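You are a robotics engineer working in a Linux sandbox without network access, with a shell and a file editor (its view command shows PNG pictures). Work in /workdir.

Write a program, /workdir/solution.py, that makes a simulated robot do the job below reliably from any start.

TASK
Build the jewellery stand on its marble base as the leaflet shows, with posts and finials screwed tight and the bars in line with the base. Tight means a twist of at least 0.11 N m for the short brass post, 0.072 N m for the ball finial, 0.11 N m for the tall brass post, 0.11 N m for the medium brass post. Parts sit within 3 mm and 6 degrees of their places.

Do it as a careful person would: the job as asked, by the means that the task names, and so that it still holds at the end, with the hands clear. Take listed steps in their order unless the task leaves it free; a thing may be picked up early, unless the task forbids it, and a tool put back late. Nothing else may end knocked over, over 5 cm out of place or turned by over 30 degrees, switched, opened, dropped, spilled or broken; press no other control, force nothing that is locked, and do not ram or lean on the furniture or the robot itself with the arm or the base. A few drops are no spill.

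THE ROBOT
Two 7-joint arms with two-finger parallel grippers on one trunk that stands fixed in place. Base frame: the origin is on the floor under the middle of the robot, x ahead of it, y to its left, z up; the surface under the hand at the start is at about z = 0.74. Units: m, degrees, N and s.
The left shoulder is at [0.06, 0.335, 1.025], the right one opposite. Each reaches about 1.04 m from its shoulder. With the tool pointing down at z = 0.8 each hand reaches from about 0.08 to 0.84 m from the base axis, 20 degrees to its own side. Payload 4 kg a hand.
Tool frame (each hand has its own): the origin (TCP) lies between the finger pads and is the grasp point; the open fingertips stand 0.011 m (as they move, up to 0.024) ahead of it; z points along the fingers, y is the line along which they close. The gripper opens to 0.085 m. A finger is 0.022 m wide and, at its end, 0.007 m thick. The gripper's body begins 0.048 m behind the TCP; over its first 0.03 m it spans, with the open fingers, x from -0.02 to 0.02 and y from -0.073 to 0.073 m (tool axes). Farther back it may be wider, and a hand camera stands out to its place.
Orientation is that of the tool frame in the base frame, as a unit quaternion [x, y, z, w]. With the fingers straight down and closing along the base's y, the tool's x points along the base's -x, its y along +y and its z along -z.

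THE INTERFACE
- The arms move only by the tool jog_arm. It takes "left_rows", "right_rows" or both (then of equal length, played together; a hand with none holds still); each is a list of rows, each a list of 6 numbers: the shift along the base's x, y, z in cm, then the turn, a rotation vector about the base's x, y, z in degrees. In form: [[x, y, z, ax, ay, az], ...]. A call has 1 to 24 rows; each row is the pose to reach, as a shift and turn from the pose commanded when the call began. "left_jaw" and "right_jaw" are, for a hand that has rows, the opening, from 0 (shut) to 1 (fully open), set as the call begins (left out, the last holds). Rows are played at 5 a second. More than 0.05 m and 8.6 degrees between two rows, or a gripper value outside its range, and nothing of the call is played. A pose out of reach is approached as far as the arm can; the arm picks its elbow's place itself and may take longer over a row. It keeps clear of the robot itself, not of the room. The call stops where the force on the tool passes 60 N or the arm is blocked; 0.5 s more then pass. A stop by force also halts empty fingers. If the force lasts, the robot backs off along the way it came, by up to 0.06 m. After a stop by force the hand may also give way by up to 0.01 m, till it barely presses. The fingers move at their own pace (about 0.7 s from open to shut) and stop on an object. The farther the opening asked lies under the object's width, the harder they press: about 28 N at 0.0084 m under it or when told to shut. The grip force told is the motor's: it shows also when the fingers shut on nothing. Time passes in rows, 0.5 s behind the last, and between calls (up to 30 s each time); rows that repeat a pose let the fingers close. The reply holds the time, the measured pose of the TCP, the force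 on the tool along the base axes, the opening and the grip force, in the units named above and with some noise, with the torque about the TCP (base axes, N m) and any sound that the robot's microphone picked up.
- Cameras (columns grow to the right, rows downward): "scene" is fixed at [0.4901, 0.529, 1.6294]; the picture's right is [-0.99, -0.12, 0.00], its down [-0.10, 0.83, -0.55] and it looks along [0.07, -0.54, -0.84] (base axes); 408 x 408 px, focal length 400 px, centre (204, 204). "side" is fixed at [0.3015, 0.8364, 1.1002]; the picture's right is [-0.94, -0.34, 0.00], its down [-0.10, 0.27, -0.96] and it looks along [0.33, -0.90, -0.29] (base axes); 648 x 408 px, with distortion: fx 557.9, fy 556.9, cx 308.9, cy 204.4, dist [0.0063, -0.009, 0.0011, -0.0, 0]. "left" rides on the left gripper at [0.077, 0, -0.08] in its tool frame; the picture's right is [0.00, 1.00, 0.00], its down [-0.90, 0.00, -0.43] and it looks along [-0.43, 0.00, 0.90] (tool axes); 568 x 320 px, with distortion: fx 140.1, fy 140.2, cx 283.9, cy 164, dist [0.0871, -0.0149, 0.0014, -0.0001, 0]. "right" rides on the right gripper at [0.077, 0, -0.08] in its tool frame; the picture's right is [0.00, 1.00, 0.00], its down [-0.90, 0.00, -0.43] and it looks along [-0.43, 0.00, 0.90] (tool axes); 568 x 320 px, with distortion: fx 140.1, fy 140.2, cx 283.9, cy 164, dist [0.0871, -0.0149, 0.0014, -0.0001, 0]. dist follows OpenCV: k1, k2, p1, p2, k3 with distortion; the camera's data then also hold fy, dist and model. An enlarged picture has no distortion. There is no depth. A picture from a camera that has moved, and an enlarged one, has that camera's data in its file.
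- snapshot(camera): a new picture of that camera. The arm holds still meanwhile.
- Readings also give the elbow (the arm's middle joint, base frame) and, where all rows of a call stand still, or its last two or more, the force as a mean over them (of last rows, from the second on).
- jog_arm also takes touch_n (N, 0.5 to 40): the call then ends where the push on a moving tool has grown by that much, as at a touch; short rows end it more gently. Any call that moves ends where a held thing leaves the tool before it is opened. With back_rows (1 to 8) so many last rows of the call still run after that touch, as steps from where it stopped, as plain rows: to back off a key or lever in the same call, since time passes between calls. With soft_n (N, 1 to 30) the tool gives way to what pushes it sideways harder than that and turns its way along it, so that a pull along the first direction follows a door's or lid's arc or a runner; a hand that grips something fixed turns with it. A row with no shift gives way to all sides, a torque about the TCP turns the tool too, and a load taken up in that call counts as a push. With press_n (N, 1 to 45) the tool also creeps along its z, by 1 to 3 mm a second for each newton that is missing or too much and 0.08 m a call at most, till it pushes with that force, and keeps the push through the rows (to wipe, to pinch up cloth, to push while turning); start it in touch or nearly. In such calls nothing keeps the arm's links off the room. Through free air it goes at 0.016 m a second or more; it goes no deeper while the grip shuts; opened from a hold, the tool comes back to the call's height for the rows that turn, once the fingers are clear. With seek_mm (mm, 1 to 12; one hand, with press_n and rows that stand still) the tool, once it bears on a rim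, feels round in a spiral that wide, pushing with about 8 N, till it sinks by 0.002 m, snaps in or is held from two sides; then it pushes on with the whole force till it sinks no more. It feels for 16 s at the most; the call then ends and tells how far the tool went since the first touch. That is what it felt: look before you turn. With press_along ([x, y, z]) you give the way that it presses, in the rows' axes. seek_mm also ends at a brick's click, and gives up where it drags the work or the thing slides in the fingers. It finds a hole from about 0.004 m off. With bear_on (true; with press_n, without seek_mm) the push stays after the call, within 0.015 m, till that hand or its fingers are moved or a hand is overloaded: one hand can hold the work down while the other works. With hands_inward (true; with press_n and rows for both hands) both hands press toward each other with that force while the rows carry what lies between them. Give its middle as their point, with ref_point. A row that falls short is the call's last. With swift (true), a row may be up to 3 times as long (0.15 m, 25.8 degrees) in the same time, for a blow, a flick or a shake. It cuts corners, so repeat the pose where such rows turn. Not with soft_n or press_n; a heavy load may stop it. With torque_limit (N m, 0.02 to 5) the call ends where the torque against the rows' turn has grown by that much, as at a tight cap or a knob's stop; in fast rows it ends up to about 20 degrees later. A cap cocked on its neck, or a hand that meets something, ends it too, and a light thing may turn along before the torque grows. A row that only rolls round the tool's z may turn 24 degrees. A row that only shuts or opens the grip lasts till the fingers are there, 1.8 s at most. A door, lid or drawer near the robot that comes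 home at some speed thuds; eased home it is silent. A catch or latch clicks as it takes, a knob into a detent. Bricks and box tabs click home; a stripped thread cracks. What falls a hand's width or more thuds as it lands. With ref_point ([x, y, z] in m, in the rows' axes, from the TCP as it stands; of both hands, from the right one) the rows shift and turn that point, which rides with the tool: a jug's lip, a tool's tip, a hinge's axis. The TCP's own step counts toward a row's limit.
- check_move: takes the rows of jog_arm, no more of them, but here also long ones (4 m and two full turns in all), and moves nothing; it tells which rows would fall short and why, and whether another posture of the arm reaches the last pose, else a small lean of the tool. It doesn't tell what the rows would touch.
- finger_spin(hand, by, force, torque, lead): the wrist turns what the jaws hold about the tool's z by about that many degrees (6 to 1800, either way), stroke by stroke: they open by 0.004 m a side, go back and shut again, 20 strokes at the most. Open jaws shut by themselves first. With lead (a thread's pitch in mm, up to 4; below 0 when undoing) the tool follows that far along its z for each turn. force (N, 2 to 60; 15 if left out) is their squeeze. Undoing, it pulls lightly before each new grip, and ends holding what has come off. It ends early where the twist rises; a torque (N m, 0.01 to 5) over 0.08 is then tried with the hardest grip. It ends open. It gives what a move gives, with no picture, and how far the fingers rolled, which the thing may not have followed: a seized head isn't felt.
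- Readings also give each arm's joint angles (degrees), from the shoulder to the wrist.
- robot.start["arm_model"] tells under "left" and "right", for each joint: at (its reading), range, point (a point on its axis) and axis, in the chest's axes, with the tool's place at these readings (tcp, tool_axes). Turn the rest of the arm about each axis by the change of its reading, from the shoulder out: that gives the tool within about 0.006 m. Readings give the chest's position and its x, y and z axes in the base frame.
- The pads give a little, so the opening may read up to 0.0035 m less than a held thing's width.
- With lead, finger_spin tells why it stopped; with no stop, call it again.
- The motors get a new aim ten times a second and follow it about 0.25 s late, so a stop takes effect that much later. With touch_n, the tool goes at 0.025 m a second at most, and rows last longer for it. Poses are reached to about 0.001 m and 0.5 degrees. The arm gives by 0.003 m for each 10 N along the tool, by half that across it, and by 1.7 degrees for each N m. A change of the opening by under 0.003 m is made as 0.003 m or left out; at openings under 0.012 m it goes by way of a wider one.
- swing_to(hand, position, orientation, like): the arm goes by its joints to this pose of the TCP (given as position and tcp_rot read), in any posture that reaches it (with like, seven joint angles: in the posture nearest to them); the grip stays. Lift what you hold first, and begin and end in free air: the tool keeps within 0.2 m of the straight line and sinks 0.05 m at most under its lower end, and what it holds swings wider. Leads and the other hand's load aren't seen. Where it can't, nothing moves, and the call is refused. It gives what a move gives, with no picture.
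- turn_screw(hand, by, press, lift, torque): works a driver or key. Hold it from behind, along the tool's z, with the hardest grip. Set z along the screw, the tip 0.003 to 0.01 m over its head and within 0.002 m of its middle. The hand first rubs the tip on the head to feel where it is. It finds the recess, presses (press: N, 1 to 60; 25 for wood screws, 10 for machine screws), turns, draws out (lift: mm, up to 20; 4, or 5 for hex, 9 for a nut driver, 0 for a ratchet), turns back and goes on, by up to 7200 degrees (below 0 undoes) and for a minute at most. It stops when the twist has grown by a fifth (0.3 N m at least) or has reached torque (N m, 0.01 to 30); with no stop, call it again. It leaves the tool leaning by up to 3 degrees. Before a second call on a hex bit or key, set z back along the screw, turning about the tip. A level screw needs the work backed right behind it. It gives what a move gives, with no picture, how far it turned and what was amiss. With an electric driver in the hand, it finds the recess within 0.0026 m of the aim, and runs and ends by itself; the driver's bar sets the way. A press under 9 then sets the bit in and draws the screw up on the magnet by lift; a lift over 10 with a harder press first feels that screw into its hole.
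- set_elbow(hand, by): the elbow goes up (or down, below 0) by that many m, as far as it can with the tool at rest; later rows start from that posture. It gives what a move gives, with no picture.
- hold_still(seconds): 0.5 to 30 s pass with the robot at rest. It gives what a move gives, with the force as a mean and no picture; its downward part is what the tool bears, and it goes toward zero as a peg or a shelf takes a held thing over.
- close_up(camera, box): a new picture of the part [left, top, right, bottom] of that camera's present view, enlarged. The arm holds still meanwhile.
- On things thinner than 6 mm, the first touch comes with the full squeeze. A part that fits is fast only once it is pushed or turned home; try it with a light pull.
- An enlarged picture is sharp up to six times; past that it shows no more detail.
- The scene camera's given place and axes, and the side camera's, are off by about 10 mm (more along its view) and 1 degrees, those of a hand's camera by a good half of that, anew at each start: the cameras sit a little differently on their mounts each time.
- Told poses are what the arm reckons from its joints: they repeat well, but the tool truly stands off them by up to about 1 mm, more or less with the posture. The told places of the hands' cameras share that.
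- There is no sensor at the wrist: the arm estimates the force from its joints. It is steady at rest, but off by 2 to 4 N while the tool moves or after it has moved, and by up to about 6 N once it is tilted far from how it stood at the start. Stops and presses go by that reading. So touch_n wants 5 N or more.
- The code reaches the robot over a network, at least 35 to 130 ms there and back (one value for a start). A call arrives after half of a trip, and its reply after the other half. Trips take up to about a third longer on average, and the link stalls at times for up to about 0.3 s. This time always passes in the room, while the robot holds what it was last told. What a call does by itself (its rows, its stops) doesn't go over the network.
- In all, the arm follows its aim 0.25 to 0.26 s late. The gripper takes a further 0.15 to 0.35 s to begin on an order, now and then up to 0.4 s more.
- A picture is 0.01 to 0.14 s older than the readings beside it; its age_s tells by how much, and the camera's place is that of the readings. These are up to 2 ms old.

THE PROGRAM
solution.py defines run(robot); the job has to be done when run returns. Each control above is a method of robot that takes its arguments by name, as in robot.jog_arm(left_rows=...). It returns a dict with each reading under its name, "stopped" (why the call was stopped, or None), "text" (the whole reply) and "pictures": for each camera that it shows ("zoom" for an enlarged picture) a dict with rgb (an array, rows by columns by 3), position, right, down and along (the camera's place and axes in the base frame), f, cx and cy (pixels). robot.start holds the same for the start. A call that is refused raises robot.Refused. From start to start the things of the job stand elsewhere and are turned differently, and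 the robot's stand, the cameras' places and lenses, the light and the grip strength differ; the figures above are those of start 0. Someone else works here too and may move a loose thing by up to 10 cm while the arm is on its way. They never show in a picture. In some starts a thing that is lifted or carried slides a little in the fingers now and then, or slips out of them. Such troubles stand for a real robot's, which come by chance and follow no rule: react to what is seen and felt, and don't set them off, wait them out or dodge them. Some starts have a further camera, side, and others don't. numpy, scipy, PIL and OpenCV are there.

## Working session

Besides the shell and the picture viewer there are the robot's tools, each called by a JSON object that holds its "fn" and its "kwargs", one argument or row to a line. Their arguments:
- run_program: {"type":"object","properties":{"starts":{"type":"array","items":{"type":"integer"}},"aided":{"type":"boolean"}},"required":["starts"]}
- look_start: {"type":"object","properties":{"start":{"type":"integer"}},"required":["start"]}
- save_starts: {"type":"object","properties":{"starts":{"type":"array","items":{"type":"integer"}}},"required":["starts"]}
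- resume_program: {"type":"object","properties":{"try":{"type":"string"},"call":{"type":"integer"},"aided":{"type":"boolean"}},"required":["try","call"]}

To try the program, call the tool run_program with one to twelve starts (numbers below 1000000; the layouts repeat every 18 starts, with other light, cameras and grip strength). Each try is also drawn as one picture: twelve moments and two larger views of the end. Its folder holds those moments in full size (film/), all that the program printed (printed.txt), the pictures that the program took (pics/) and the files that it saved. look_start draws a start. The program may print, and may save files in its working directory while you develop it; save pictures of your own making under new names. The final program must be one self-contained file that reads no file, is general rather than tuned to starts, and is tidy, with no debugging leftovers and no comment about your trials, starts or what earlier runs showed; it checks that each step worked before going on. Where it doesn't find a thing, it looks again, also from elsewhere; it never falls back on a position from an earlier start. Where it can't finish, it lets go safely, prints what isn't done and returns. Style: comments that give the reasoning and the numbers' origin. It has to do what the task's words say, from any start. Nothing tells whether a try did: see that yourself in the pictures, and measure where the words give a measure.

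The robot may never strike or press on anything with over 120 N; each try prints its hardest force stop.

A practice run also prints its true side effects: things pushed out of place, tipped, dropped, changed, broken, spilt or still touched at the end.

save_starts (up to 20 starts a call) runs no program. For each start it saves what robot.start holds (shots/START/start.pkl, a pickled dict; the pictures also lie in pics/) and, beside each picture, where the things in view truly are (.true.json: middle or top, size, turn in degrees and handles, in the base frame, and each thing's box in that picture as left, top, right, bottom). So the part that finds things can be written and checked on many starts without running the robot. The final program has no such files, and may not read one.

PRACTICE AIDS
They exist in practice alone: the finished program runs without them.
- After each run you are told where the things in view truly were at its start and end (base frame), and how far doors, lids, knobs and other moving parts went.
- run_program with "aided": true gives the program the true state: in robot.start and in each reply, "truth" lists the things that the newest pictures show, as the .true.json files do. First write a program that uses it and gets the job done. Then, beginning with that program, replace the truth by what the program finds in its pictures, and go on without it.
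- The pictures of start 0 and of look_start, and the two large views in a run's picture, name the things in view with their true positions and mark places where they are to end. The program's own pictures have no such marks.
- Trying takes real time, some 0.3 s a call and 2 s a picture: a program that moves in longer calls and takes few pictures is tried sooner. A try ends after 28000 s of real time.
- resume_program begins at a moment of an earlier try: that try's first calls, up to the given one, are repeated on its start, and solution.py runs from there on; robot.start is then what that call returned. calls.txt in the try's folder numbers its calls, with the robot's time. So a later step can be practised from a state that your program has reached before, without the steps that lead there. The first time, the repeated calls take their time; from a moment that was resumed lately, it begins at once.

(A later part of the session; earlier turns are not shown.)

```bash
cd /workdir && cat dev/wrap.py dev/mk.py dev/calls.py dev/k1.py; ls runs dev
```

```text
# ================= development wrapper =================
import pickle, time, traceback, os
np.set_printoptions(precision=4, suppress=True, linewidth=220)
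DEV = dict(calls=[], fits=[], n=0, t=0, truth={}, zoom=0, job=None)
def say(*a): print(f"[{DEV['n']:4d} {DEV['t']:6.1f}]", *a, flush=True)
class Spy:
    def __init__(s, robot): s.robot, s.start, s.Refused = robot, robot.start, robot.Refused
    def __getattr__(s, name):
        def call(**k):
            try: r = getattr(s.robot, name)(**k)
            except s.Refused as e: say('REFUSED', name, k, e); raise
            DEV['n'] += 1; DEV['t'] = r.get('t', DEV['t'])
            if name == 'close_up':
                DEV['zoom'] += 1; r['pictures']['zoom']['index'] = DEV['zoom']; DEV['truth'] = r.get('truth') or []
            else:
                extra = [l for l in r['text'].split('\n') if not l.startswith(('left_', 'right_', 'chest', 't:', 'left joints', 'right joints'))]
                extra = ' | '.join(l for l in extra if l.strip())
                extra = extra.split('; the commanded')[0].replace('the force on the tool changed by as much as was asked', 'TOUCH')
                if extra and ('touch' not in extra or 'sound' in extra or DEV.get('loud')): say('   ', extra[:160], *[(r[h + '_position'], r[h + '_force']) for h in ('left', 'right') if h + '_rows' in k])
            DEV['calls'].append((name, k, {a: b for a, b in r.items() if a not in ('pictures', 'text')}))
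            return r
        return call
_vinit = View.__init__
def vinit(s, camera, picture, blinds=()):
    _vinit(s, camera, picture, blinds); s.meta = {a: b for a, b in picture.items() if a != 'rgb'}; s.truth = DEV['truth']; s.rgb0 = picture['rgb']
    DEV.setdefault('views', {})[picture['index']] = s
View.__init__ = vinit
def pack(t): return (t.name, next((k for k, v in {**globals(), **POSTS, **TRAYS}.items() if v is t.shape), None), t.colour, t.foot, t.turn)
def true_of(thing, truth):
    key = {'collar': 'collar', 'bar': 'bar', 'finial': 'finial'}.get(thing.name, thing.name.split()[0] if 'post' in thing.name else thing.name.split()[-1])
    c = [t for t in truth if key in t['name'] and (key != 'pot' or 'lid' not in t['name'])]
    return min(c, key=lambda t: length(t['centre'] - thing.middle)) if c else None
def err(thing, truth):
    t = true_of(thing, truth)
    return '' if not t else f"err {((thing.middle - t['centre']) * 1000).round(1)}" + (f" tilt {t['tilt']}" if t['tilt'] else '') + (f" yaw {t['yaw']}" if thing.shape is BAR else '')
_fit = fit
def fit(thing, views, freedom, others=(), reaches=(5, 3, 1.5, 1)):
    before = thing.copy(); r = _fit(thing, views, freedom, others, reaches)
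    who = traceback.extract_stack(limit=2)[0].name
    if who in ('look_at', 'look_at_load', 'look_at_bar', 'place_marble'):
        DEV['fits'].append(dict(who=who, n=DEV['n'], before=pack(before), after=pack(thing), views=[v.meta['index'] for v in views], freedom=freedom, others=[pack(o) for o in others], r=r))
        if who != 'look_at_bar':
            say(f"  {who[5:]} {thing.name} z{views[-1].meta['index']}", (r[0] / np.maximum(r[1], 1)).round(2), r[1], 'moved', ((thing.middle - before.middle) * 1000).round(1), err(thing, views[-1].truth))
    return r
def traced(cls, name, after):
    f = getattr(cls, name)
    def g(s, *a, **k):
        r = f(s, *a, **k); after(s, r, *a); return r
    setattr(cls, name, g)
traced(Job, 'fetch', lambda s, r, part, seat: say('FETCHED', part.name, r[0].side, 'tilt', r[1].tilt, 'shift', r[1].shift, 'yaw', round(r[0].pose[3]), r[2], 'w', r[0].width))
traced(Job, 'insert', lambda s, r, hand, onto, rise, yaw: say('INSERTED', r, ((hand.carried().foot - onto.foot - UP * rise) * 1000).round(1)))
traced(Job, 'thread_holds', lambda s, r, *a: say('  holds', r))
traced(Job, 'is_tight', lambda s, r, *a: say('  tight', r))
traced(Job, 'stroke_for', lambda s, r, *a: say('  stroke', r[0].side, r[1:]))
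traced(Job, 'look_at_bar', lambda s, r, hand, bar: say('  skew', round(s.skew(bar), 1), err(bar, DEV['truth'])))
def surveyed(s, r):
    T = [t for v in list(DEV['views'].values())[-30:] for t in v.truth][::-1]
    say('SURVEY', s.marble.foot[:2], round(s.marble.yaw, 1), [(t.name, t.foot[:2].round(3).tolist(), round(t.yaw)) for t in s.fixtures])
    say('  ', '; '.join(f"{p.name}{'' if p.upright else ' LYING'} {err(p, T)}" for p in s.parts if p not in s.mounted and (not p.upright or T and true_of(p, T) and length(p.middle - true_of(p, T)['centre']) > .003)))
traced(Job, 'survey', surveyed)
def state(job):
    return dict(things=[(t.foot, t.turn) for t in (job.marble, *job.studs, *job.pegs, job.ring, *job.parts)], fixtures=[pack(t) for t in job.fixtures],
                mounted=[job.parts.index(p) for p in job.mounted], finials=[job.parts.index(p) for p in job.finials],
                cams=[(h.camera.offset, h.camera.white) for h in job.hands], lens=[{**h.lens, 'rgb': None} for h in job.hands], mounts=[(h.mount_place, h.mount_axes) for h in job.hands], step=DEV.get('step', 0), n=DEV['n'])
_do = Job.do
def do(s, step):
    DEV['step'] = DEV.get('step', 0) + 1; DEV['job'] = s
    if DEV['step'] < DEV.get('skip', 0): return
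    if DEV['step'] > DEV.get('until', 99): raise Trouble('enough')
    s.robot.hold_still(seconds=0.5); DEV.setdefault('states', {})[DEV['step']] = state(s)
    say('STEP', DEV['step'], list(s.steps())[DEV['step'] - 1][0]); return _do(s, step)
Job.do = do
_run = run
def run(robot):
    spy = Spy(robot); t0 = time.process_time()
    if 'RESUME' in globals():
        S = pickle.loads(__import__('base64').b64decode(RESUME)); DEV['skip'] = S['step']
        spy.start = {**robot.start, 'pictures': {side: {**l, 'rgb': np.zeros((320, 568, 3), np.uint8)} for side, l in zip(('left', 'right'), S['lens'])}}
        _survey = Job.survey
        def restore(job):
            Job.survey = _survey; job.calibrated = True
            for t, (foot, turn) in zip((job.marble, *job.studs, *job.pegs, job.ring, *job.parts), S['things']): t.foot, t.turn = foot, turn
            job.fixtures = [Thing(n, {**globals(), **TRAYS}[k], c, f, R) for n, k, c, f, R in S['fixtures']]
            job.mounted += [job.parts[i] for i in S['mounted']]; job.finials[:] = [job.parts[i] for i in S['finials']]
            for h, (o, w), m in zip(job.hands, S['cams'], S['mounts']): h.camera.offset, h.camera.white = o, w; h.mount_place, h.mount_axes = m
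        Job.survey = restore
    try: _run(spy)
    except Exception: traceback.print_exc(file=__import__('sys').stdout)
    finally:
        views = {i: dict(meta=v.meta, blinds=v.blinds, offset=v.camera.offset, white=v.camera.white, truth=v.truth, png=cv2.imencode('.png', v.rgb0)[1]) for i, v in DEV.get('views', {}).items()}
        pickle.dump(dict(calls=DEV['calls'], fits=DEV['fits'], views=views, states=DEV.get('states')), open('log.pkl', 'wb'))
        say('cpu', round(time.process_time() - t0))
# mk.py [until=N] [resume=RUN:STEP] [plain]
import sys,glob,pickle,base64
a=dict(x.split('=') if '=' in x else (x,1) for x in sys.argv[1:])
s='\n\n'.join(open(f).read().strip('\n')+'\n' for f in sorted(glob.glob('src/p*.py')))
if 'plain' not in a:
    s+=open('dev/wrap.py').read()
    if 'until' in a: s+=f"DEV['until']={a['until']}\n"
    if 'extra' in a: s+=open(a['extra']).read()
    if 'resume' in a:
        run,step=a['resume'].split(':'); S=pickle.load(open(f'runs/{run}/log.pkl','rb'))['states'][int(step)]
        s+=f"RESUME={base64.b64encode(pickle.dumps(S))!r}\n"; print('resume at call',S['n'])
open('solution.py','w').write(s); compile(s,'solution.py','exec')
import sys,pickle,numpy as np
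from scipy.spatial.transform import Rotation
np.set_printoptions(precision=1,suppress=True,linewidth=200)
L=pickle.load(open(f'runs/{sys.argv[1]}/log.pkl','rb'))
for rng in sys.argv[2:]:
  a,b=map(int,rng.split('-')); side='left'
  for i in range(a,b+1):
    n,k,r=L['calls'][i-1]
    side='left' if 'left_rows' in k or 'left' in (k.get('hand'),k.get('camera')) else 'right'
    if side+'_position' not in r: print(i,n); continue
    rows=k.get(side+'_rows'); e=Rotation.from_matrix(Rotation.from_quat(r[side+'_tcp_rot']).as_matrix()@np.diag([-1,1,-1])).as_euler('ZYX',degrees=True)
    print(i,side[0],(len(rows),np.array(rows[-1])*[10,10,10,1,1,1]) if rows else n,{a.replace(side+'_',''):round(b,2) if isinstance(b,float) else b for a,b in k.items() if 'rows' not in a},'->',np.array(r[side+'_position'])*1000,e,'F',np.array(r[side+'_force']),'w',r[side+'_grip_width'],r[side+'_finger_force'],(r['stopped'] or '')[:24],'j7',r[side+'_joint angles'][6] if 'j' in sys.argv[0] else '')
# kinematic stand-in: tests planning on all layouts
import sys,glob,pickle,time,json
for f in sorted(glob.glob('src/p*.py')): exec(compile(open(f).read(),f,'exec'))
np.set_printoptions(precision=3,suppress=True,linewidth=200)
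class Fake:
    class Refused(Exception): pass
    def __init__(s,n):
        s.start=pickle.load(open(f'shots/{n}/start.pkl','rb')); s.r={k:v for k,v in s.start.items() if k!='pictures'}; s.t=0; s.calls=0; s.pics=0; s.clamp=None
    def jog_arm(s,**k):
        h=s.job.hands[0 if 'left_rows' in k else 1]; sd=h.side; rows=np.array(k[sd+'_rows']); assert len(rows)<=24
        row=rows[-1]; p=h.pose[:3]+row[:3]/100; R=Rotation.from_rotvec(row[3:],degrees=True).as_matrix()@h.axes; s.r['stopped']=None
        s.t+=len(rows)*.2+.65; s.calls+=1
        if 'touch_n' in k:
            s.t+=max(0,length(row[:3])/2.5-len(rows)*.2)
            if h.load and row[2]<0 and s.clamp is not None:
                z=(p+R@h.load.foot)[2]
                if z<s.clamp: p[2]+=s.clamp-z; s.r['stopped']='touch'
            if h.load and 0<row[2]<.5: p=h.pose[:3]; s.r['stopped']='touch'
        yaw=h.pose[3]+ (row[5] if abs(row[5])>170 else wrapped(Rotation.from_matrix(R@DOWN).as_euler('ZYX',degrees=True)[0]-h.pose[3]))
        s.r[sd+'_position']=p; s.r[sd+'_tcp_rot']=Rotation.from_matrix(R).as_quat(); s.r[sd+'_joint angles']=[0]*6+[h.sign*(azimuth(p-h.shoulder)+180-yaw)]
        if sd+'_jaw' in k:
            w=k[sd+'_jaw']*.085; s.t+=.8
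            if w==0: c=p+R[:,2]*.012; w=min(s.job.parts,key=lambda t:t.gap(c)).shape.width
            s.r[sd+'_grip_width']=w
        return s.r
    def finger_spin(s,**k): s.t+=11; return {**s.r,'stopped':'torque asked'}
    def close_up(s,camera,box):
        s.pics+=1; assert 0<=box[0]<box[2]<=568 and 0<=box[1]<box[3]<=320,box
        return dict(pictures=dict(zoom=s.start['pictures'][camera]))
def layout(job,n):
    T={}
    for f in glob.glob(f'shots/{n}/pics/*.true.json'):
        for t in json.load(open(f))['things']: T[tuple(t['centre'])]=t
    T=list(T.values()); get=lambda w:[t for t in T if w in t['name']]
    bars=sorted(get('walnut'),key=lambda t:t['centre'][0]); d=np.round((np.median([b['centre'] for b in bars],0)-[.555,-.27,.761])/.05)*.05
    job.move_marble(Thing('m',MARBLE,'white',np.array([.573,.01,.76])+d)); job.calibrated=True
    def put(p,t): p.foot=np.array([*t['centre'][:2],t['foot_top_z'][0]])
    C=sorted(get('collar'),key=lambda t:-t['centre'][1]); c=np.array([t['centre'] for t in C]); ty=azimuth(c[0]-c[-1])-90; R=turned('z',ty); mid=c.mean(0)*[1,1,0]+[0,0,.745]
    for i in range(3): job.collars[i].foot=mid+R@[0,.06-.06*i,0]; job.finials[i].foot=mid+R@[.08,.06-.06*i,0]
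    for p in job.posts: put(p,get(p.name.split()[0])[0])
    for p,t in zip(job.bars,bars): put(p,t); p.turn=turned('z',t['yaw']+90)
    for p,t in zip(job.cones,sorted(get('cone'),key=lambda t:t['centre'][1])):
        put(p,t)
        if abs(t['tilt'])>30: p.turn=turned('ZY',[{2:100,7:135}[n],104.4]); p.foot=np.array(t['centre'])-p.turn@CONE.middle; p.foot[2]+=TABLE-p.bottom
    put(job.lid,get('lid')[0]); put(job.pot,[t for t in get('pot') if 'lid' not in t['name']][0])
    job.fixtures=[Thing('tray',TRAYS['blue'],'blue',mid*[1,1,0]+R@[.08,0,.74],R),Thing('tray',TRAYS['dark'],'dark',np.array([.62,-.27,.74])+d),Thing('leaflet',LEAFLET,'white',np.array([(.785 if n in (2,7) else .765)+d[0],.01+d[1],.74]))]
    return [p.name for p in job.parts if p.foot is None],d
def fit(thing,views,*a,**k): return np.array([50]*len(views)),np.array([50]*len(views))
def calibrate(*a): return True
_ins=Job.insert
def ins(s,hand,onto,rise,yaw):
    s.robot.clamp=onto.foot[2]+rise+s.held.shape.thread*MM; r=_ins(s,hand,onto,rise,yaw); s.robot.clamp=None; return r
Job.insert=ins
_plan=Job.fetch
def fetch(s,part,seat):
    r=_plan(s,part,seat); h,g,y=r; room=Room(s.things(),.76)
    OUT.append(f"{part.name[:3]}:{h.side[0]}{g.tilt}"+(f"s{g.shift*1000:.0f}" if g.shift else '')+(f">{g.last_tilt:.0f}" if g.last_tilt!=g.tilt else '')+''); return r
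Job.fetch=fetch
_sf=Job.stroke_for
def sf(s,p,q): r=_sf(s,p,q); OUT.append(f"[{r[0].side[0]}{r[1]-r[2]}]"); return r
Job.stroke_for=sf
Job.look_at_bar=lambda s,h,b: setattr(b,'turn',turned('z',0 if getattr(b,'q',0) else -18)) or setattr(b,'q',1)
for n in eval(sys.argv[1]):
    OUT=[]; rob=Fake(n); job=rob.job=Job(rob); t=time.time()
    try:
        job.overview(False); print(n,layout(job,n))
        for h in job.hands[::-1]: job.calibrate(h)
        for name,step in job.steps():
            step()
        job.park()
    except Trouble as e: print('TROUBLE',name,e)
    print('  ',' '.join(OUT)); print('   sim',round(rob.t),'calls',rob.calls,'pics',rob.pics,'cpu',round(time.time()-t),flush=True)
dev:
calls.py
core0.py
d1.py
e1.py
e10.py
e11.py
e12.py
e2.py
e3.py
e4.py
e5.py
e6.py
e7.py
e8.py
e9.py
k1.py
mk.py
v1.py
v2.py
v3.py
v4.py
v5.py
v6.py
vis0.py
wrap.py

runs:
002_start0
003_start13
004_start0
005_start0
006_start0
007_start0
008_start0
009_start0
010_start0
011_start0
012_start0
013_start0
014_start0
015_start0
016_start0
018_start2
019_start10
019_start19
019_start23
019_start27
019_start33
019_start38
019_start47
019_start7
020_start21
```

```bash
cd /workdir && cat runs/020_start21/printed.txt | cut -c1-260 | head -90; python dev/calls.py 020_start21 195-240 | cut -c1-230
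```

```text
[  58   79.2]   _marble pins z26 [0.54 0.7  0.53 0.74 0.85 0.72 0.57 0.82 0.87 0.92 0.64 0.92 0.85 0.89] [222 205 205 246 185 217 269 283 138 156 217 208 148 170] moved [ 2.1 -1.2  0. ] 
[  58   79.2] SURVEY [0.6221 0.0606] -0.0 [('tray', [0.654, 0.33], -1), ('tray', [0.67, -0.22], -1), ('leaflet', [0.82, 0.137], 0)]
[  58   79.2]    collar err [-3.4  1.5  0. ]; collar err [-3.2  1.1  0. ]; short post err [-2.8  2.3  0.5]; medium post err [-2.8  1.8  0. ]; finial err [-3.8  1.  -0. ]; finial err [-3.6  1.  -0. ]; finial err [ -3.8 -59.   -0. ]; pink cone err [-1.6 -1.9 -5.
[  59  110.3] STEP 1 standing up the parts that lie
[  60  111.4] STEP 2 the left collar
[  65  118.6]   at collar z28 [0.96 0.92] [200 200] moved [ 3.2 -1.4  1.7] err [-0.2  0.2  1.7]
[  70  123.6]   at_load collar z29 [0.97] [134] moved [ 0.8 -0.3 -1.1] err [-0.3 -0.1  0.6]
[  71  124.7] FETCHED collar left tilt 0 shift 0.0 yaw 270 270 w 0.0304
[  75  127.9]   at stud z31 [0.97 0.81] [79 80] moved [ 0.7 -0.8  0.6] 
[  77  128.9]   at_load collar z32 [1.] [123] moved [ 0.8  0.1 -1. ] err [-0.2  0.4  0.8] tilt 1
[  79  131.7]     jog_arm stopped in row 1 (left hand): the force on the tool changed by as much as was asked; the commanded pose now lies on the row's line, as far along as the tool got
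[  79  131.7] INSERTED True [ 0.3 -0.1  1.2]
[  89  140.1]   at collar z34 [0.97 0.88] [200 200] moved [ 0.   0.8 -0.7] err [-0.8  0.9  1. ]
[  90  141.2] STEP 3 the middle collar
[  96  147.5]   at collar z36 [0.96 0.92] [200 200] moved [ 2.5 -1.   1.2] err [-0.7  0.1  1.2]
[ 101  151.8]   at_load collar z37 [0.94] [142] moved [ 1.  -0.1 -1.4] err [ 0.2 -0.2 -0.2]
[ 102  153.1] FETCHED collar left tilt 0 shift 0.0 yaw 315 300 w 0.0316
[ 107  157.4]   at stud z39 [0.94 0.8 ] [79 79] moved [ 0.4 -0.1  0.8] 
[ 109  158.4]   at_load collar z40 [1.] [126] moved [0.4 0.5 0.1] err [0.1 0.5 2. ]
[ 111  161.2]     jog_arm stopped in row 1 (left hand): the force on the tool changed by as much as was asked; the commanded pose now lies on the row's line, as far along as the tool got
[ 111  161.2] INSERTED True [-0.   0.4  0.7]
[ 121  170.5]   at collar z42 [0.96 0.97] [200 200] moved [ 0.3  0.1 -0.6] err [-0.3  0.   1. ]
[ 122  171.7] STEP 4 the right collar
[ 129  179.1]   at collar z44 [0.95 0.96] [200 200] moved [ 1.2 -0.8  1.2] err [-0.9  0.1  1.2]
[ 134  183.4]   at_load collar z45 [0.99] [93] moved [ 0.7  0.2 -0. ] err [-0.1  0.4  1.2]
[ 135  184.6]     jog_arm stopped in row 2 (left hand): the held thing left the tool; the commanded pose is now the measured one
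the collar slipped out of the fingers; looking again
[ 162  210.6] SURVEY [0.6221 0.0606] -0.0 [('tray', [0.654, 0.33], -1), ('tray', [0.67, -0.22], -1), ('leaflet', [0.817, 0.135], 2)]
[ 162  210.6]    short post err [-2.6  2.1  0.5]; medium post err [-2.9  1.7  0. ]; finial err [-3.7  1.  -0. ]; finial err [-3.2  0.8 -0. ]; finial err [ -3.6 -59.1  -0. ]; pink cone err [-1.7 -1.9 -5. ]; teal cone err [ 2.1 -0.3 -5. ]; lid err [ 1.8  0.1 -5.
[ 168  247.5]   at collar z59 [0.8  0.94] [200 200] moved [ 0.4 -1.3  1.9] err [-1.8 -0.7  1.9]
[ 173  252.1]   at_load collar z60 [0.93] [134] moved [-1.   0.2 -0.2] err [-1.5 -0.5  1.7]
[ 174  253.4] FETCHED collar left tilt 6 shift 0.0 yaw 90 90 w 0.0304
[ 179  257.9]   at stud z62 [0.99 1.  ] [81 66] moved [-0.3 -0.1  0.3] 
[ 181  259.0]   at_load collar z63 [1.] [120] moved [-0.7 -0.5  0.1] err [-1.3 -0.6  1.1]
[ 183  261.8]     jog_arm stopped in row 1 (left hand): the force on the tool changed by as much as was asked; the commanded pose now lies on the row's line, as far along as the tool got
[ 183  261.8] INSERTED True [ 0.6 -0.5  1.5]
[ 189  266.4]   at collar z65 [0.96 0.89] [200 200] moved [-0.5  0.6 -0.3] err [-1.1 -0.   1.6]
[ 190  267.6] STEP 5 the short post, tight
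[ 200  282.8]   at short post z67 [0.9  0.87] [221 211] moved [ 1.4 -1.9  1.5] err [-1.2  0.2  2. ]
[ 205  288.6]   at_load short post z68 [0.96] [149] moved [ 1.8 -0.3 -0.9] err [ 0.6 -0.2  0.1]
[ 206  289.8] FETCHED short post left tilt -6 shift 0.0 yaw 300 300 w 0.0155
[ 214  299.5]   at collar z70 [0.95 0.89] [191 200] moved [-0.3 -0.3  0.4] err [-1.1  0.6  1.3]
[ 216  300.4]   at_load short post z71 [0.99] [129] moved [ 2.2 -1.4 -1.5] err [ 0.9 -1.7 -0.6]
[ 218  302.6]     jog_arm stopped in row 1 (left hand): the force on the tool changed by as much as was asked; the commanded pose now lies on the row's line, as far along as the tool got
[ 219  303.6]     jog_arm stopped in row 1 (left hand): the force on the tool changed by as much as was asked; the commanded pose now lies on the row's line, as far along as the tool got
the left hand fell short: out of reach; looking again
[ 226  313.5]     jog_arm stopped in row 1 (left hand): the force on the tool changed by as much as was asked; the commanded pose now lies on the row's line, as far along as the tool got
[ 253  343.1] SURVEY [0.6221 0.0606] -0.0 [('tray', [0.654, 0.33], -1), ('tray', [0.67, -0.22], -1), ('leaflet', [0.817, 0.135], 1)]
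[ 253  343.1]    short post err [1.7 2.3 5.5]; medium post err [-2.8  1.5  0. ]; finial err [-3.8  0.7 -0. ]; finial err [-3.3  0.5 -0. ]; finial err [ -3.6 -59.3  -0. ]; pink cone err [-1.6 -2.1 -5. ]; teal cone err [ 1.5 -0.7 -5. ]
[ 259  381.8]   at short post z85 [0.9  0.86] [219 201] moved [-2.4 -2.7 -3.2] err [-0.7 -0.3  2.3]
[ 264  387.6]   at_load short post z86 [0.8] [152] moved [-0.2 -1.4 -1.2] err [-1.9 -1.8  0.1]
[ 265  388.9] FETCHED short post left tilt 0 shift 0.0 yaw 180 180 w 0.016
[ 269  392.2]   at collar z88 [0.67 0.95] [184 185] moved [-2.7 -0.4  0. ] err [-0.8 -0.8  1.3]
[ 271  393.1]   at_load short post z89 [0.95] [110] moved [-1.5 -1.1 -2.1] err [-2.1 -1.   0.4] tilt 1
[ 273  395.4]     jog_arm stopped in row 1 (left hand): the force on the tool changed by as much as was asked; the commanded pose now lies on the row's line, as far along as the tool got
[ 274  396.5]     jog_arm stopped in row 1 (left hand): the force on the tool changed by as much as was asked; the commanded pose now lies on the row's line, as far along as the tool got
[ 277  399.8]   holds True
[ 277  399.8] INSERTED True [-0.7  1.4  3.3]
[ 284  407.2]   at short post z91 [0.97 0.97] [155 123] moved [ 0.2 -1.2 -0.8] err [-1.3 -0.6  1.3]
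[ 284  407.2]   stroke left (np.int64(310), np.int64(20))
[ 289  413.8]   at short post z93 [0.93 0.9 ] [151 124] moved [0.1 1.2 0.6] err [-1.1  0.6  1.9]
[ 313  479.8]     finger_spin fingers rolled: 1.0 | strokes: 2 | stopped: the twist at the wrist rose to the torque asked for
[ 314  480.5]   tight True
Stopped: enough. Not done: the medium post, tight; the tall post, tight; the left bar; the middle bar; the right bar; the left finial, tight and with its bar in line; the right finial, tight and with its bar in line; the middle finial, tight and with its bar i
[ 318  488.9] cpu 131
195 l (4, array([-0.4, 56.7,  0.5, -1.8, -0.5, 28.4])) {} -> [599.9 305.3 888.7] [-91.1  -5.7   7.3] F [ 0.9  1.  -1.4] w 0.0256 0.1  j7 
196 l (5, array([195.6,  -0.3,  -0.7,  -0.2,  -0.3,   0.3])) {} -> [795.8 304.6 888.1] [-90.6  -6.    7.5] F [ 1.2  0.8 -1.1] w 0.0256 0.0  j7 
197 l (1, array([ -0.3,   0.4, -20.1,   0. ,  -0.1,  -0.1])) {} -> [795.  305.2 867.7] [-91.2  -6.1   7.9] F [ 0.9  0.8 -1.3] w 0.0256 0.1  j7 
198 close_up
199 l (5, array([-57.2,  24.8,   0.5,  -1.9,   7.7,  30.3])) {} -> [738.3 329.4 868.6] [-59.9  -5.7   0.2] F [ 0.2  0.7 -0.6] w 0.0256 0.0  j7 
200 close_up
201 l (1, array([ 1. , -1.3,  1.1, -0.4,  0. , -0.2])) {} -> [739.3 328.4 869.5] [-59.9  -6.3  -0.1] F [ 0.3  1.3 -1.3] w 0.0256 0.0  j7 
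202 l (2, array([ -0. ,  -0.3, -60.5,   0.3,   0.1,  -0.1])) {'touch_n': 6} -> [739.3 327.8 809. ] [-59.9  -5.8  -0.2] F [ 0.1  2.  -0.5] w 0.0256 0.0  j7 
203 l (1, array([-0. ,  0.3, -4. , -0. , -0.3, -0. ])) {} -> [739.2 328.4 804.8] [-60.   -6.2   0.4] F [ 0.3  0.7 -0.3] w 0.0256 0.0  j7 
204 l (1, array([0, 0, 0, 0, 0, 0])) {'jaw': 0.0} -> [739.1 328.2 804.8] [-60.   -6.1   0.4] F [ 0.5  0.6 -0.5] w 0.0155 38.0  j7 
205 close_up
206 l (3, array([ 0.2, -0.1, 30.2, -0.1,  0.4, -0.1])) {} -> [739.1 328.8 834.3] [-59.9  -5.9  -0.3] F [ 0.3  1.4 -2.1] w 0.0155 37.6  j7 
207 l (1, array([ 0. ,  0. , 17.1, -0. , -0. , -0. ])) {} -> [739.4 328.5 851.9] [-59.9  -5.9  -0.3] F [ 1.2  0.8 -2.6] w 0.0155 38.0  j7 
208 l (4, array([-139.4,    0.3,   -0.5,   -0. ,   -0. ,   -0. ])) {} -> [600.3 328.6 851.1] [-59.9  -5.9  -0.3] F [-0.7  0.3 -1.2] w 0.0155 37.7  j7 
209 l (4, array([  -0.3, -159.4,    0.3,   -0.2,   -0.4,  -30. ])) {} -> [599.5 170.2 851.5] [-89.9  -6.    0.2] F [ 0.   1.4 -1. ] w 0.0155 38.3  j7 
210 l (4, array([122.3,  -1. ,  -0.1,  -0.1,   0.2,  -0.1])) {} -> [721.4 168.1 852.9] [-90.3  -6.3   0. ] F [-0.1  0.7 -2.2] w 0.0155 38.0  j7 
211 l (1, array([ 0.4,  1.1, -1.5,  0.2,  0. ,  0.3])) {} -> [722.1 169.  850.1] [-89.8  -6.3  -0. ] F [ 0.3  0.6 -1.3] w 0.0155 37.7  j7 
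212 close_up
213 l (4, array([-47.8, -21.5,   1.3,   0.2,   0. ,  29.8])) {} -> [674.4 147.9 852.2] [-60.5  -5.8   0.1] F [ 1.2  1.1 -1.3] w 0.0155 37.7  j7 
214 close_up
215 l (1, array([-12.9,  20.9,  -0.5,  -0.3,  -0.1,   0.5])) {} -> [661.2 168.  851.7] [-59.7  -6.5  -0.3] F [ 0.4  0.8 -1.7] w 0.0155 38.0  j7 
216 close_up
217 l (1, array([  0.3,   0.8, -10. ,   0.5,  -0.1,  -0.3])) {} -> [662.1 168.9 841.1] [-59.7  -5.7   0.1] F [ 0.7  0.7 -1.2] w 0.0155 38.5  j7 
218 l (1, array([ -0.6,  -0.1, -11.9,  -0.4,  -0.1,  -0.3])) {'touch_n': 6} -> [660.6 168.8 835. ] [-60.3  -6.2   0. ] F [-1.  -0.6 -0.7] w 0.0155 37.9 stopped in row 1 (left h j7 
219 l (1, array([ 0.9,  0. , -5.8,  0.1,  0.1,  0.3])) {'touch_n': 6} -> [660.7 168.8 835. ] [-60.4  -6.2  -0.1] F [-2.  -1.5 -0.1] w 0.0155 37.4 stopped in row 1 (left h j7 
220 l (1, array([ 0. ,  0. , 16.7,  0. , -0. , -0. ])) {} -> [663.5 170.8 855.3] [-60.1  -6.4   0.4] F [0.2 0.9 1.3] w 0.0155 37.9  j7 
221 l (1, array([-2.8, -2. , -3.6, -0.1,  0.6, -0.3])) {} -> [659.  167.7 848.1] [-60.2  -5.9  -0.6] F [ 0.7  1.1 -1.4] w 0.0155 37.8  j7 
222 l (1, array([ 0.,  0., 10., -0.,  0.,  0.])) {'touch_n': 6} -> [659.  167.2 856.4] [-60.2  -6.   -0.6] F [ 1.5  0.9 -2. ] w 0.0155 37.8  j7 
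223 l (5, array([-197.3,  -15.4,    0. ,    0.2,   -0.6,    0.1])) {} -> [462.3 152.6 857.8] [-60.2  -6.    0.3] F [-0.3  0.9 -1.6] w 0.0155 37.9  j7 
224 l (1, array([-0.6, -0.8, -1.4, -0.2,  0.2,  0. ])) {} -> [460.3 151.1 855.6] [-60.1  -6.3  -0.2] F [ 0.   1.7 -1.3] w 0.0155 38.1  j7 
225 l (1, array([  1.4,   0.7, -27.3,   0.3,  -0.1,  -0.1])) {} -> [462.1 152.2 828.5] [-60.1  -5.6   0.1] F [-0.1  1.9 -0.7] w 0.0155 38.3  j7 
226 l (1, array([ -0.4,  -0.4, -33.2,  -0.5,  -0.2,  -0.1])) {'touch_n': 6} -> [462.  152.5 801.8] [-60.5  -6.3  -0.1] F [ 1.4  0.4 -0.2] w 0.0155 38.0 stopped in row 1 (left h j7 
227 l (1, array([0, 0, 0, 0, 0, 0])) {'jaw': 0.31} -> [461.4 151.8 801.9] [-60.6  -6.4   0. ] F [ 1.6  0.4 -0.3] w 0.0265 0.0  j7 
228 l (4, array([ 0. ,  0. , 64.8,  0. ,  0. ,  0. ])) {} -> [461.6 151.  867. ] [-60.6  -6.4   0. ] F [ 0.   1.1 -0.2] w 0.0265 0.1  j7 
229 l (17, array([ 168.4,  299. ,  133. ,   19.1,  -11.2, -118.2])) {} -> [630.4 450.9 999.8] [-179.9   12.2    0.1] F [ 0.7  1.3 -0.5] w 0.0265 0.1  j7 
230 close_up
231 l (5, array([  -0.4, -180.9,    0.2,    0.1,    0.2,   -0.1])) {} -> [ 630.1  270.  1000.5] [-179.9   12.    -0.2] F [0.7 1.3 0.2] w 0.0265 0.1  j7 
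232 close_up
233 l (5, array([  -0.1, -180. ,   -0.5,   -0.2,    0. ,   -0.1])) {} -> [629.6  89.8 999. ] [-179.9   11.9   -0.3] F [-0.4  1.6 -0.4] w 0.0265 0.0  j7 
234 close_up
235 l (4, array([-129.6,    0.2,    1. ,   -0.3,   -8.1,   -0.2])) {} -> [ 500.6   90.2 1000.3] [179.8  19.7   0.4] F [ 1.   0.8 -0.9] w 0.0265 0.0  j7 
236 close_up
237 l (5, array([ -0.6, 179.8,  -0.3,   0.4,  -0.3,   0.3])) {} -> [ 499.6  270.2 1000.4] [179.9  20.1   0.3] F [ 0.6  0.  -1.3] w 0.0265 0.0  j7 
238 close_up
239 l (5, array([  0.4, 179.8,  -0.4,   0.3,   0.1,   0.2])) {} -> [500.4 450.1 999.6] [-179.9   20.1   -0.2] F [ 0.8  0.  -1. ] w 0.0265 0.1  j7 
240 close_up
```

```bash
cd /workdir && cat > dev/c1.py <<'E'
import sys,pickle,numpy as np
from scipy.spatial.transform import Rotation as Ro
np.set_printoptions(precision=2,suppress=True,linewidth=200)
L=pickle.load(open(f'runs/{sys.argv[1]}/log.pkl','rb'))
side='left'; cmd=None; out=[]
for i,(n,k,r) in enumerate(L['calls'],1):
    if side+'_position' not in r: continue
    p=np.array(r[side+'_position'])*1000; R=Ro.from_quat(r[side+'_tcp_rot'])
    rows=k.get(side+'_rows')
    if cmd is None or (n=='finger_spin'): cmd=p; cR=R; continue
    if not rows: continue
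    row=np.array(rows[-1]); 
    if r['stopped']:
        if 'line' in r['stopped'] or 'as was asked' in r['stopped']:
            d=row[:3]*10; u=d/np.linalg.norm(d); cmd=cmd+u*((p-cmd)@u)
        else: cmd=p; cR=R
    else:
        cmd=cmd+row[:3]*10; cR=Ro.from_rotvec(row[3:],degrees=True)*cR
    e=p-cmd; er=(R*cR.inv()).as_rotvec(degrees=True)
    if int(sys.argv[2])<=i<=int(sys.argv[3]): print(i,len(rows),'row',row*[10,10,10,1,1,1],'e',e,er,'T' if 'touch_n' in k else '', 'STOP' if r['stopped'] else '')
E
python dev/c1.py 020_start21 60 135; python - <<'E'
import pickle
L=pickle.load(open('/workdir/runs/020_start21/log.pkl','rb'))
print(L['calls'][217][2]['stopped']); print(L['calls'][217][2].keys())
E
```

```text
61 1 row [0 0 0 0 0 0] e [0.2  0.72 0.17] [-0.07 -0.05 -0.07]  
62 8 row [  16.47  279.46 -104.99    0.      0.    -48.55] e [-0.07 -0.64  0.36] [-0.19 -0.04 -0.17]  
64 4 row [-17.54  40.51  -0.19   0.08   0.08  30.1 ] e [ 0.17 -0.55  0.95] [-0.06 -0.05 -0.01]  
66 1 row [ 2.98 -1.44  1.11 -0.08 -0.08 -0.16] e [-0.12  0.58 -0.26] [0.18 0.04 0.16]  
67 1 row [  0.28  -1.14 -18.61  -0.24  -0.08  -0.16] e [-0.1   0.42 -0.25] [ 0.1  -0.21  0.16] T 
68 1 row [-0.02  0.16 -4.01  0.08  0.24 -0.  ] e [0.22 0.26 0.46] [-0.14  0.2   0.16]  
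69 1 row [0 0 0 0 0 0] e [0.12 0.36 0.16] [-0.14  0.2   0.16]  
71 2 row [-0.22  0.06 29.59  0.24 -0.41 -0.  ] e [0.04 0.4  0.37] [0.02 0.36 0.16]  
72 7 row [  49.32 -247.21   16.     -0.41   -0.16    0.  ] e [ 0.12 -0.19 -0.13] [-0.06  0.2   0.15]  
74 2 row [69.92 25.59  0.5   0.08  0.16 -0.  ] e [-0.   -0.08 -0.63] [-0.39  0.12 -0.01]  
76 1 row [-34.21  -0.92   1.05   0.32   0.08   0.16] e [-0.79  0.74  0.12] [ 0.1  -0.13 -0.01]  
78 1 row [  0.79  -0.82 -10.75  -0.49   0.24  -0.  ] e [ 0.32  0.16 -0.33] [-0.06  0.12 -0.17]  
79 1 row [ -1.11   0.58 -25.55   0.16  -0.24   0.16] e [ 0.54  0.17 -0.02] [ 0.02  0.04 -0.01] T STOP
80 1 row [0 0 0 0 0 0] e [ 0.54  0.27 -0.12] [ 0.02  0.04 -0.01]  
81 2 row [ 0.    0.   23.57  0.   -0.    0.  ] e [0.14 0.87 0.21] [ 0.02 -0.13 -0.17]  
82 1 row [ 0.  0. 20. -0. -0.  0.] e [-0.46  0.37 -0.39] [ 0.02  0.04 -0.01]  
83 4 row [-17.32 -38.6    0.6    0.04  -0.16  29.84] e [-0.14  0.17 -0.09] [ 0.26 -0.05  0.15]  
84 1 row [ -0.32   0.2  -20.3   -0.27   0.09  -0.16] e [-0.21  0.07 -0.19] [ 0.37 -0.19  0.22]  
86 1 row [ 0.   0.  20.1  0.  -0.   0. ] e [-0.01  0.07  0.31] [ 0.37 -0.19  0.22]  
87 4 row [ 17.8   39.2   -0.5   -0.07   0.16 -30.06] e [ 0.49  0.57 -0.49] [ 0.06 -0.19 -0.27]  
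88 1 row [ -0.5   -0.5  -19.2    0.16  -0.16   0.49] e [ 0.09  0.47 -0.09] [-0.1  -0.03 -0.11]  
91 1 row [0 0 0 0 0 0] e [-0.11  0.37 -0.19] [-0.1  -0.03 -0.11]  
92 4 row [-47.99 148.42   0.     0.5   -0.1   15.  ] e [ 0.58 -0.45 -0.29] [ 0.05 -0.44  0.1 ]  
93 1 row [ -0.69   0.82 -17.29  -0.13   0.39  -0.21] e [0.77 0.43 0.3 ] [ 0.08 -0.03  0.37]  
95 4 row [-40.47  14.21  -0.59   0.08  -0.41  29.72] e [-0.06  0.91  0.39] [ 0.16 -0.39  0.34]  
97 1 row [ 3.3  -1.48  1.16 -0.08  0.41  0.03] e [ 0.43  0.69 -0.47] [0.34 0.03 0.21]  
98 1 row [ -0.5    0.22 -18.96  -0.18  -0.42   0.13] e [-0.07  0.77 -0.21] [ 0.14 -0.14  0.03] T 
99 1 row [ 0.5  -0.08 -4.26  0.19  0.17  0.18] e [ 0.43  0.04 -0.34] [ 0.18 -0.03  0.36]  
100 1 row [0 0 0 0 0 0] e [ 0.43 -0.06 -0.34] [ 0.18 -0.03  0.36]  
102 3 row [-0.5   0.82 30.14 -0.04 -0.11 -0.33] e [0.23 0.12 0.42] [0.33 0.03 0.19]  
103 1 row [ 0.    0.   15.35  0.    0.    0.  ] e [0.33 0.02 0.17] [ 0.29 -0.08  0.19]  
104 8 row [  68.53 -309.61    0.25   -0.02    0.12  -14.82] e [ 0.3  -0.27 -0.38] [ 0.05 -0.4   0.09]  
106 2 row [48.15 56.94  0.55  0.21  0.25  0.1 ] e [-0.15 -0.   -0.03] [ 0.08 -0.25 -0.07]  
108 1 row [-29.47 -17.82   0.45  -0.02  -0.15   0.16] e [0.12 0.52 0.62] [ 0.1  -0.11 -0.17]  
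110 1 row [ -0.27  -0.52 -10.65  -0.02  -0.15   0.1 ] e [ 0.39 -0.17  0.17] [ 0.22 -0.02  0.24]  
111 1 row [ -0.27   0.68 -25.55  -0.12  -0.09  -0.41] e [0.12 0.47 0.01] [-0.06 -0.52 -0.27] T STOP
112 1 row [0 0 0 0 0 0] e [0.02 0.47 0.01] [-0.06 -0.52 -0.27]  
113 2 row [ 0.    0.   24.08  0.    0.    0.  ] e [-0.08  0.87 -0.26] [-0.01 -0.42 -0.27]  
114 1 row [ 0.  0. 20. -0. -0. -0.] e [-0.08  0.57 -0.26] [-0.01 -0.42 -0.17]  
115 4 row [ 34.96 -24.76   0.     0.     0.   -30.1 ] e [-0.04  0.33  0.34] [-0.07 -0.47 -0.24]  
116 1 row [ -0.04   0.24 -20.6   -0.14   0.11   0.06] e [-0.19  0.69  0.24] [-0.17 -0.01 -0.22]  
118 1 row [ 0.   0.  20.1  0.  -0.  -0. ] e [ 0.11 -0.01 -0.26] [-0.01 -0.01 -0.22]  
119 4 row [-35.1   25.4    0.5    0.06  -0.46  29.98] e [ 0.31 -0.21 -0.46] [ 0.1  -0.07 -0.02]  
120 1 row [ -0.2    0.2  -19.8   -0.1    0.06  -0.2 ] e [ 0.11 -0.01 -1.66] [ 0.14 -0.23 -0.43]  
123 1 row [0 0 0 0 0 0] e [ 0.51  0.09 -0.46] [ 0.14 -0.23 -0.43]  
124 1 row [ 0.  0. 20.  0.  0.  0.] e [-0.39  0.19 -0.16] [ 0.14 -0.23 -0.33]  
125 9 row [-70.06 171.77  -0.3   -6.09   0.41 -59.55] e [ 0.07 -0.07 -0.36] [-0.27 -0.24 -0.34]  
126 1 row [ -0.46   0.27 -35.16   0.12  -0.02   0.04] e [0.53 0.56 0.1 ] [-0.39 -0.23 -0.38]  
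128 4 row [-18.27  38.52  -0.46   0.12   0.01  30.04] e [ 0.   -0.16 -0.44] [-0.39 -0.38 -0.22]  
130 1 row [ 1.68 -0.04  1.73  0.16 -0.01 -0.16] e [-0.38  0.09 -1.07] [ 0.1  -0.22 -0.15]  
131 1 row [  0.38  -0.24 -19.19  -0.49  -0.17  -0.07] e [-0.26  0.43 -1.28] [ 0.11 -0.37 -0.05] T 
132 1 row [-0.12 -0.34 -3.79 -0.    0.16 -0.09] e [-0.34  0.38 -0.68] [-0.22 -0.37  0.11]  
133 1 row [0 0 0 0 0 0] e [-0.14  0.48 -0.68] [-0.22 -0.37  0.11]  
135 2 row [-0.12 -0.04 29.41  0.32 -0.01 -0.16] e [0. 0. 0.] [0. 0. 0.]  STOP
stopped in row 1 (left hand): the force on the tool changed by as much as was asked; the commanded pose now lies on the row's line, as far along as the tool got
dict_keys(['stopped', 't', 'left_position', 'left_tcp_rot', 'left_force', 'left_moment', 'left_grip_width', 'left_finger_force', 'left_joint angles', 'left_elbow', 'right_position', 'right_tcp_rot', 'right_force', 'right_moment', 'right_grip_width', 'right_finger_force', 'right_joint angles', 'right_elbow', "left joints allow a turn about the tool's z of", 'chest position', 'chest axes', 'stopped in row 1 (left hand)', 'truth'])
```

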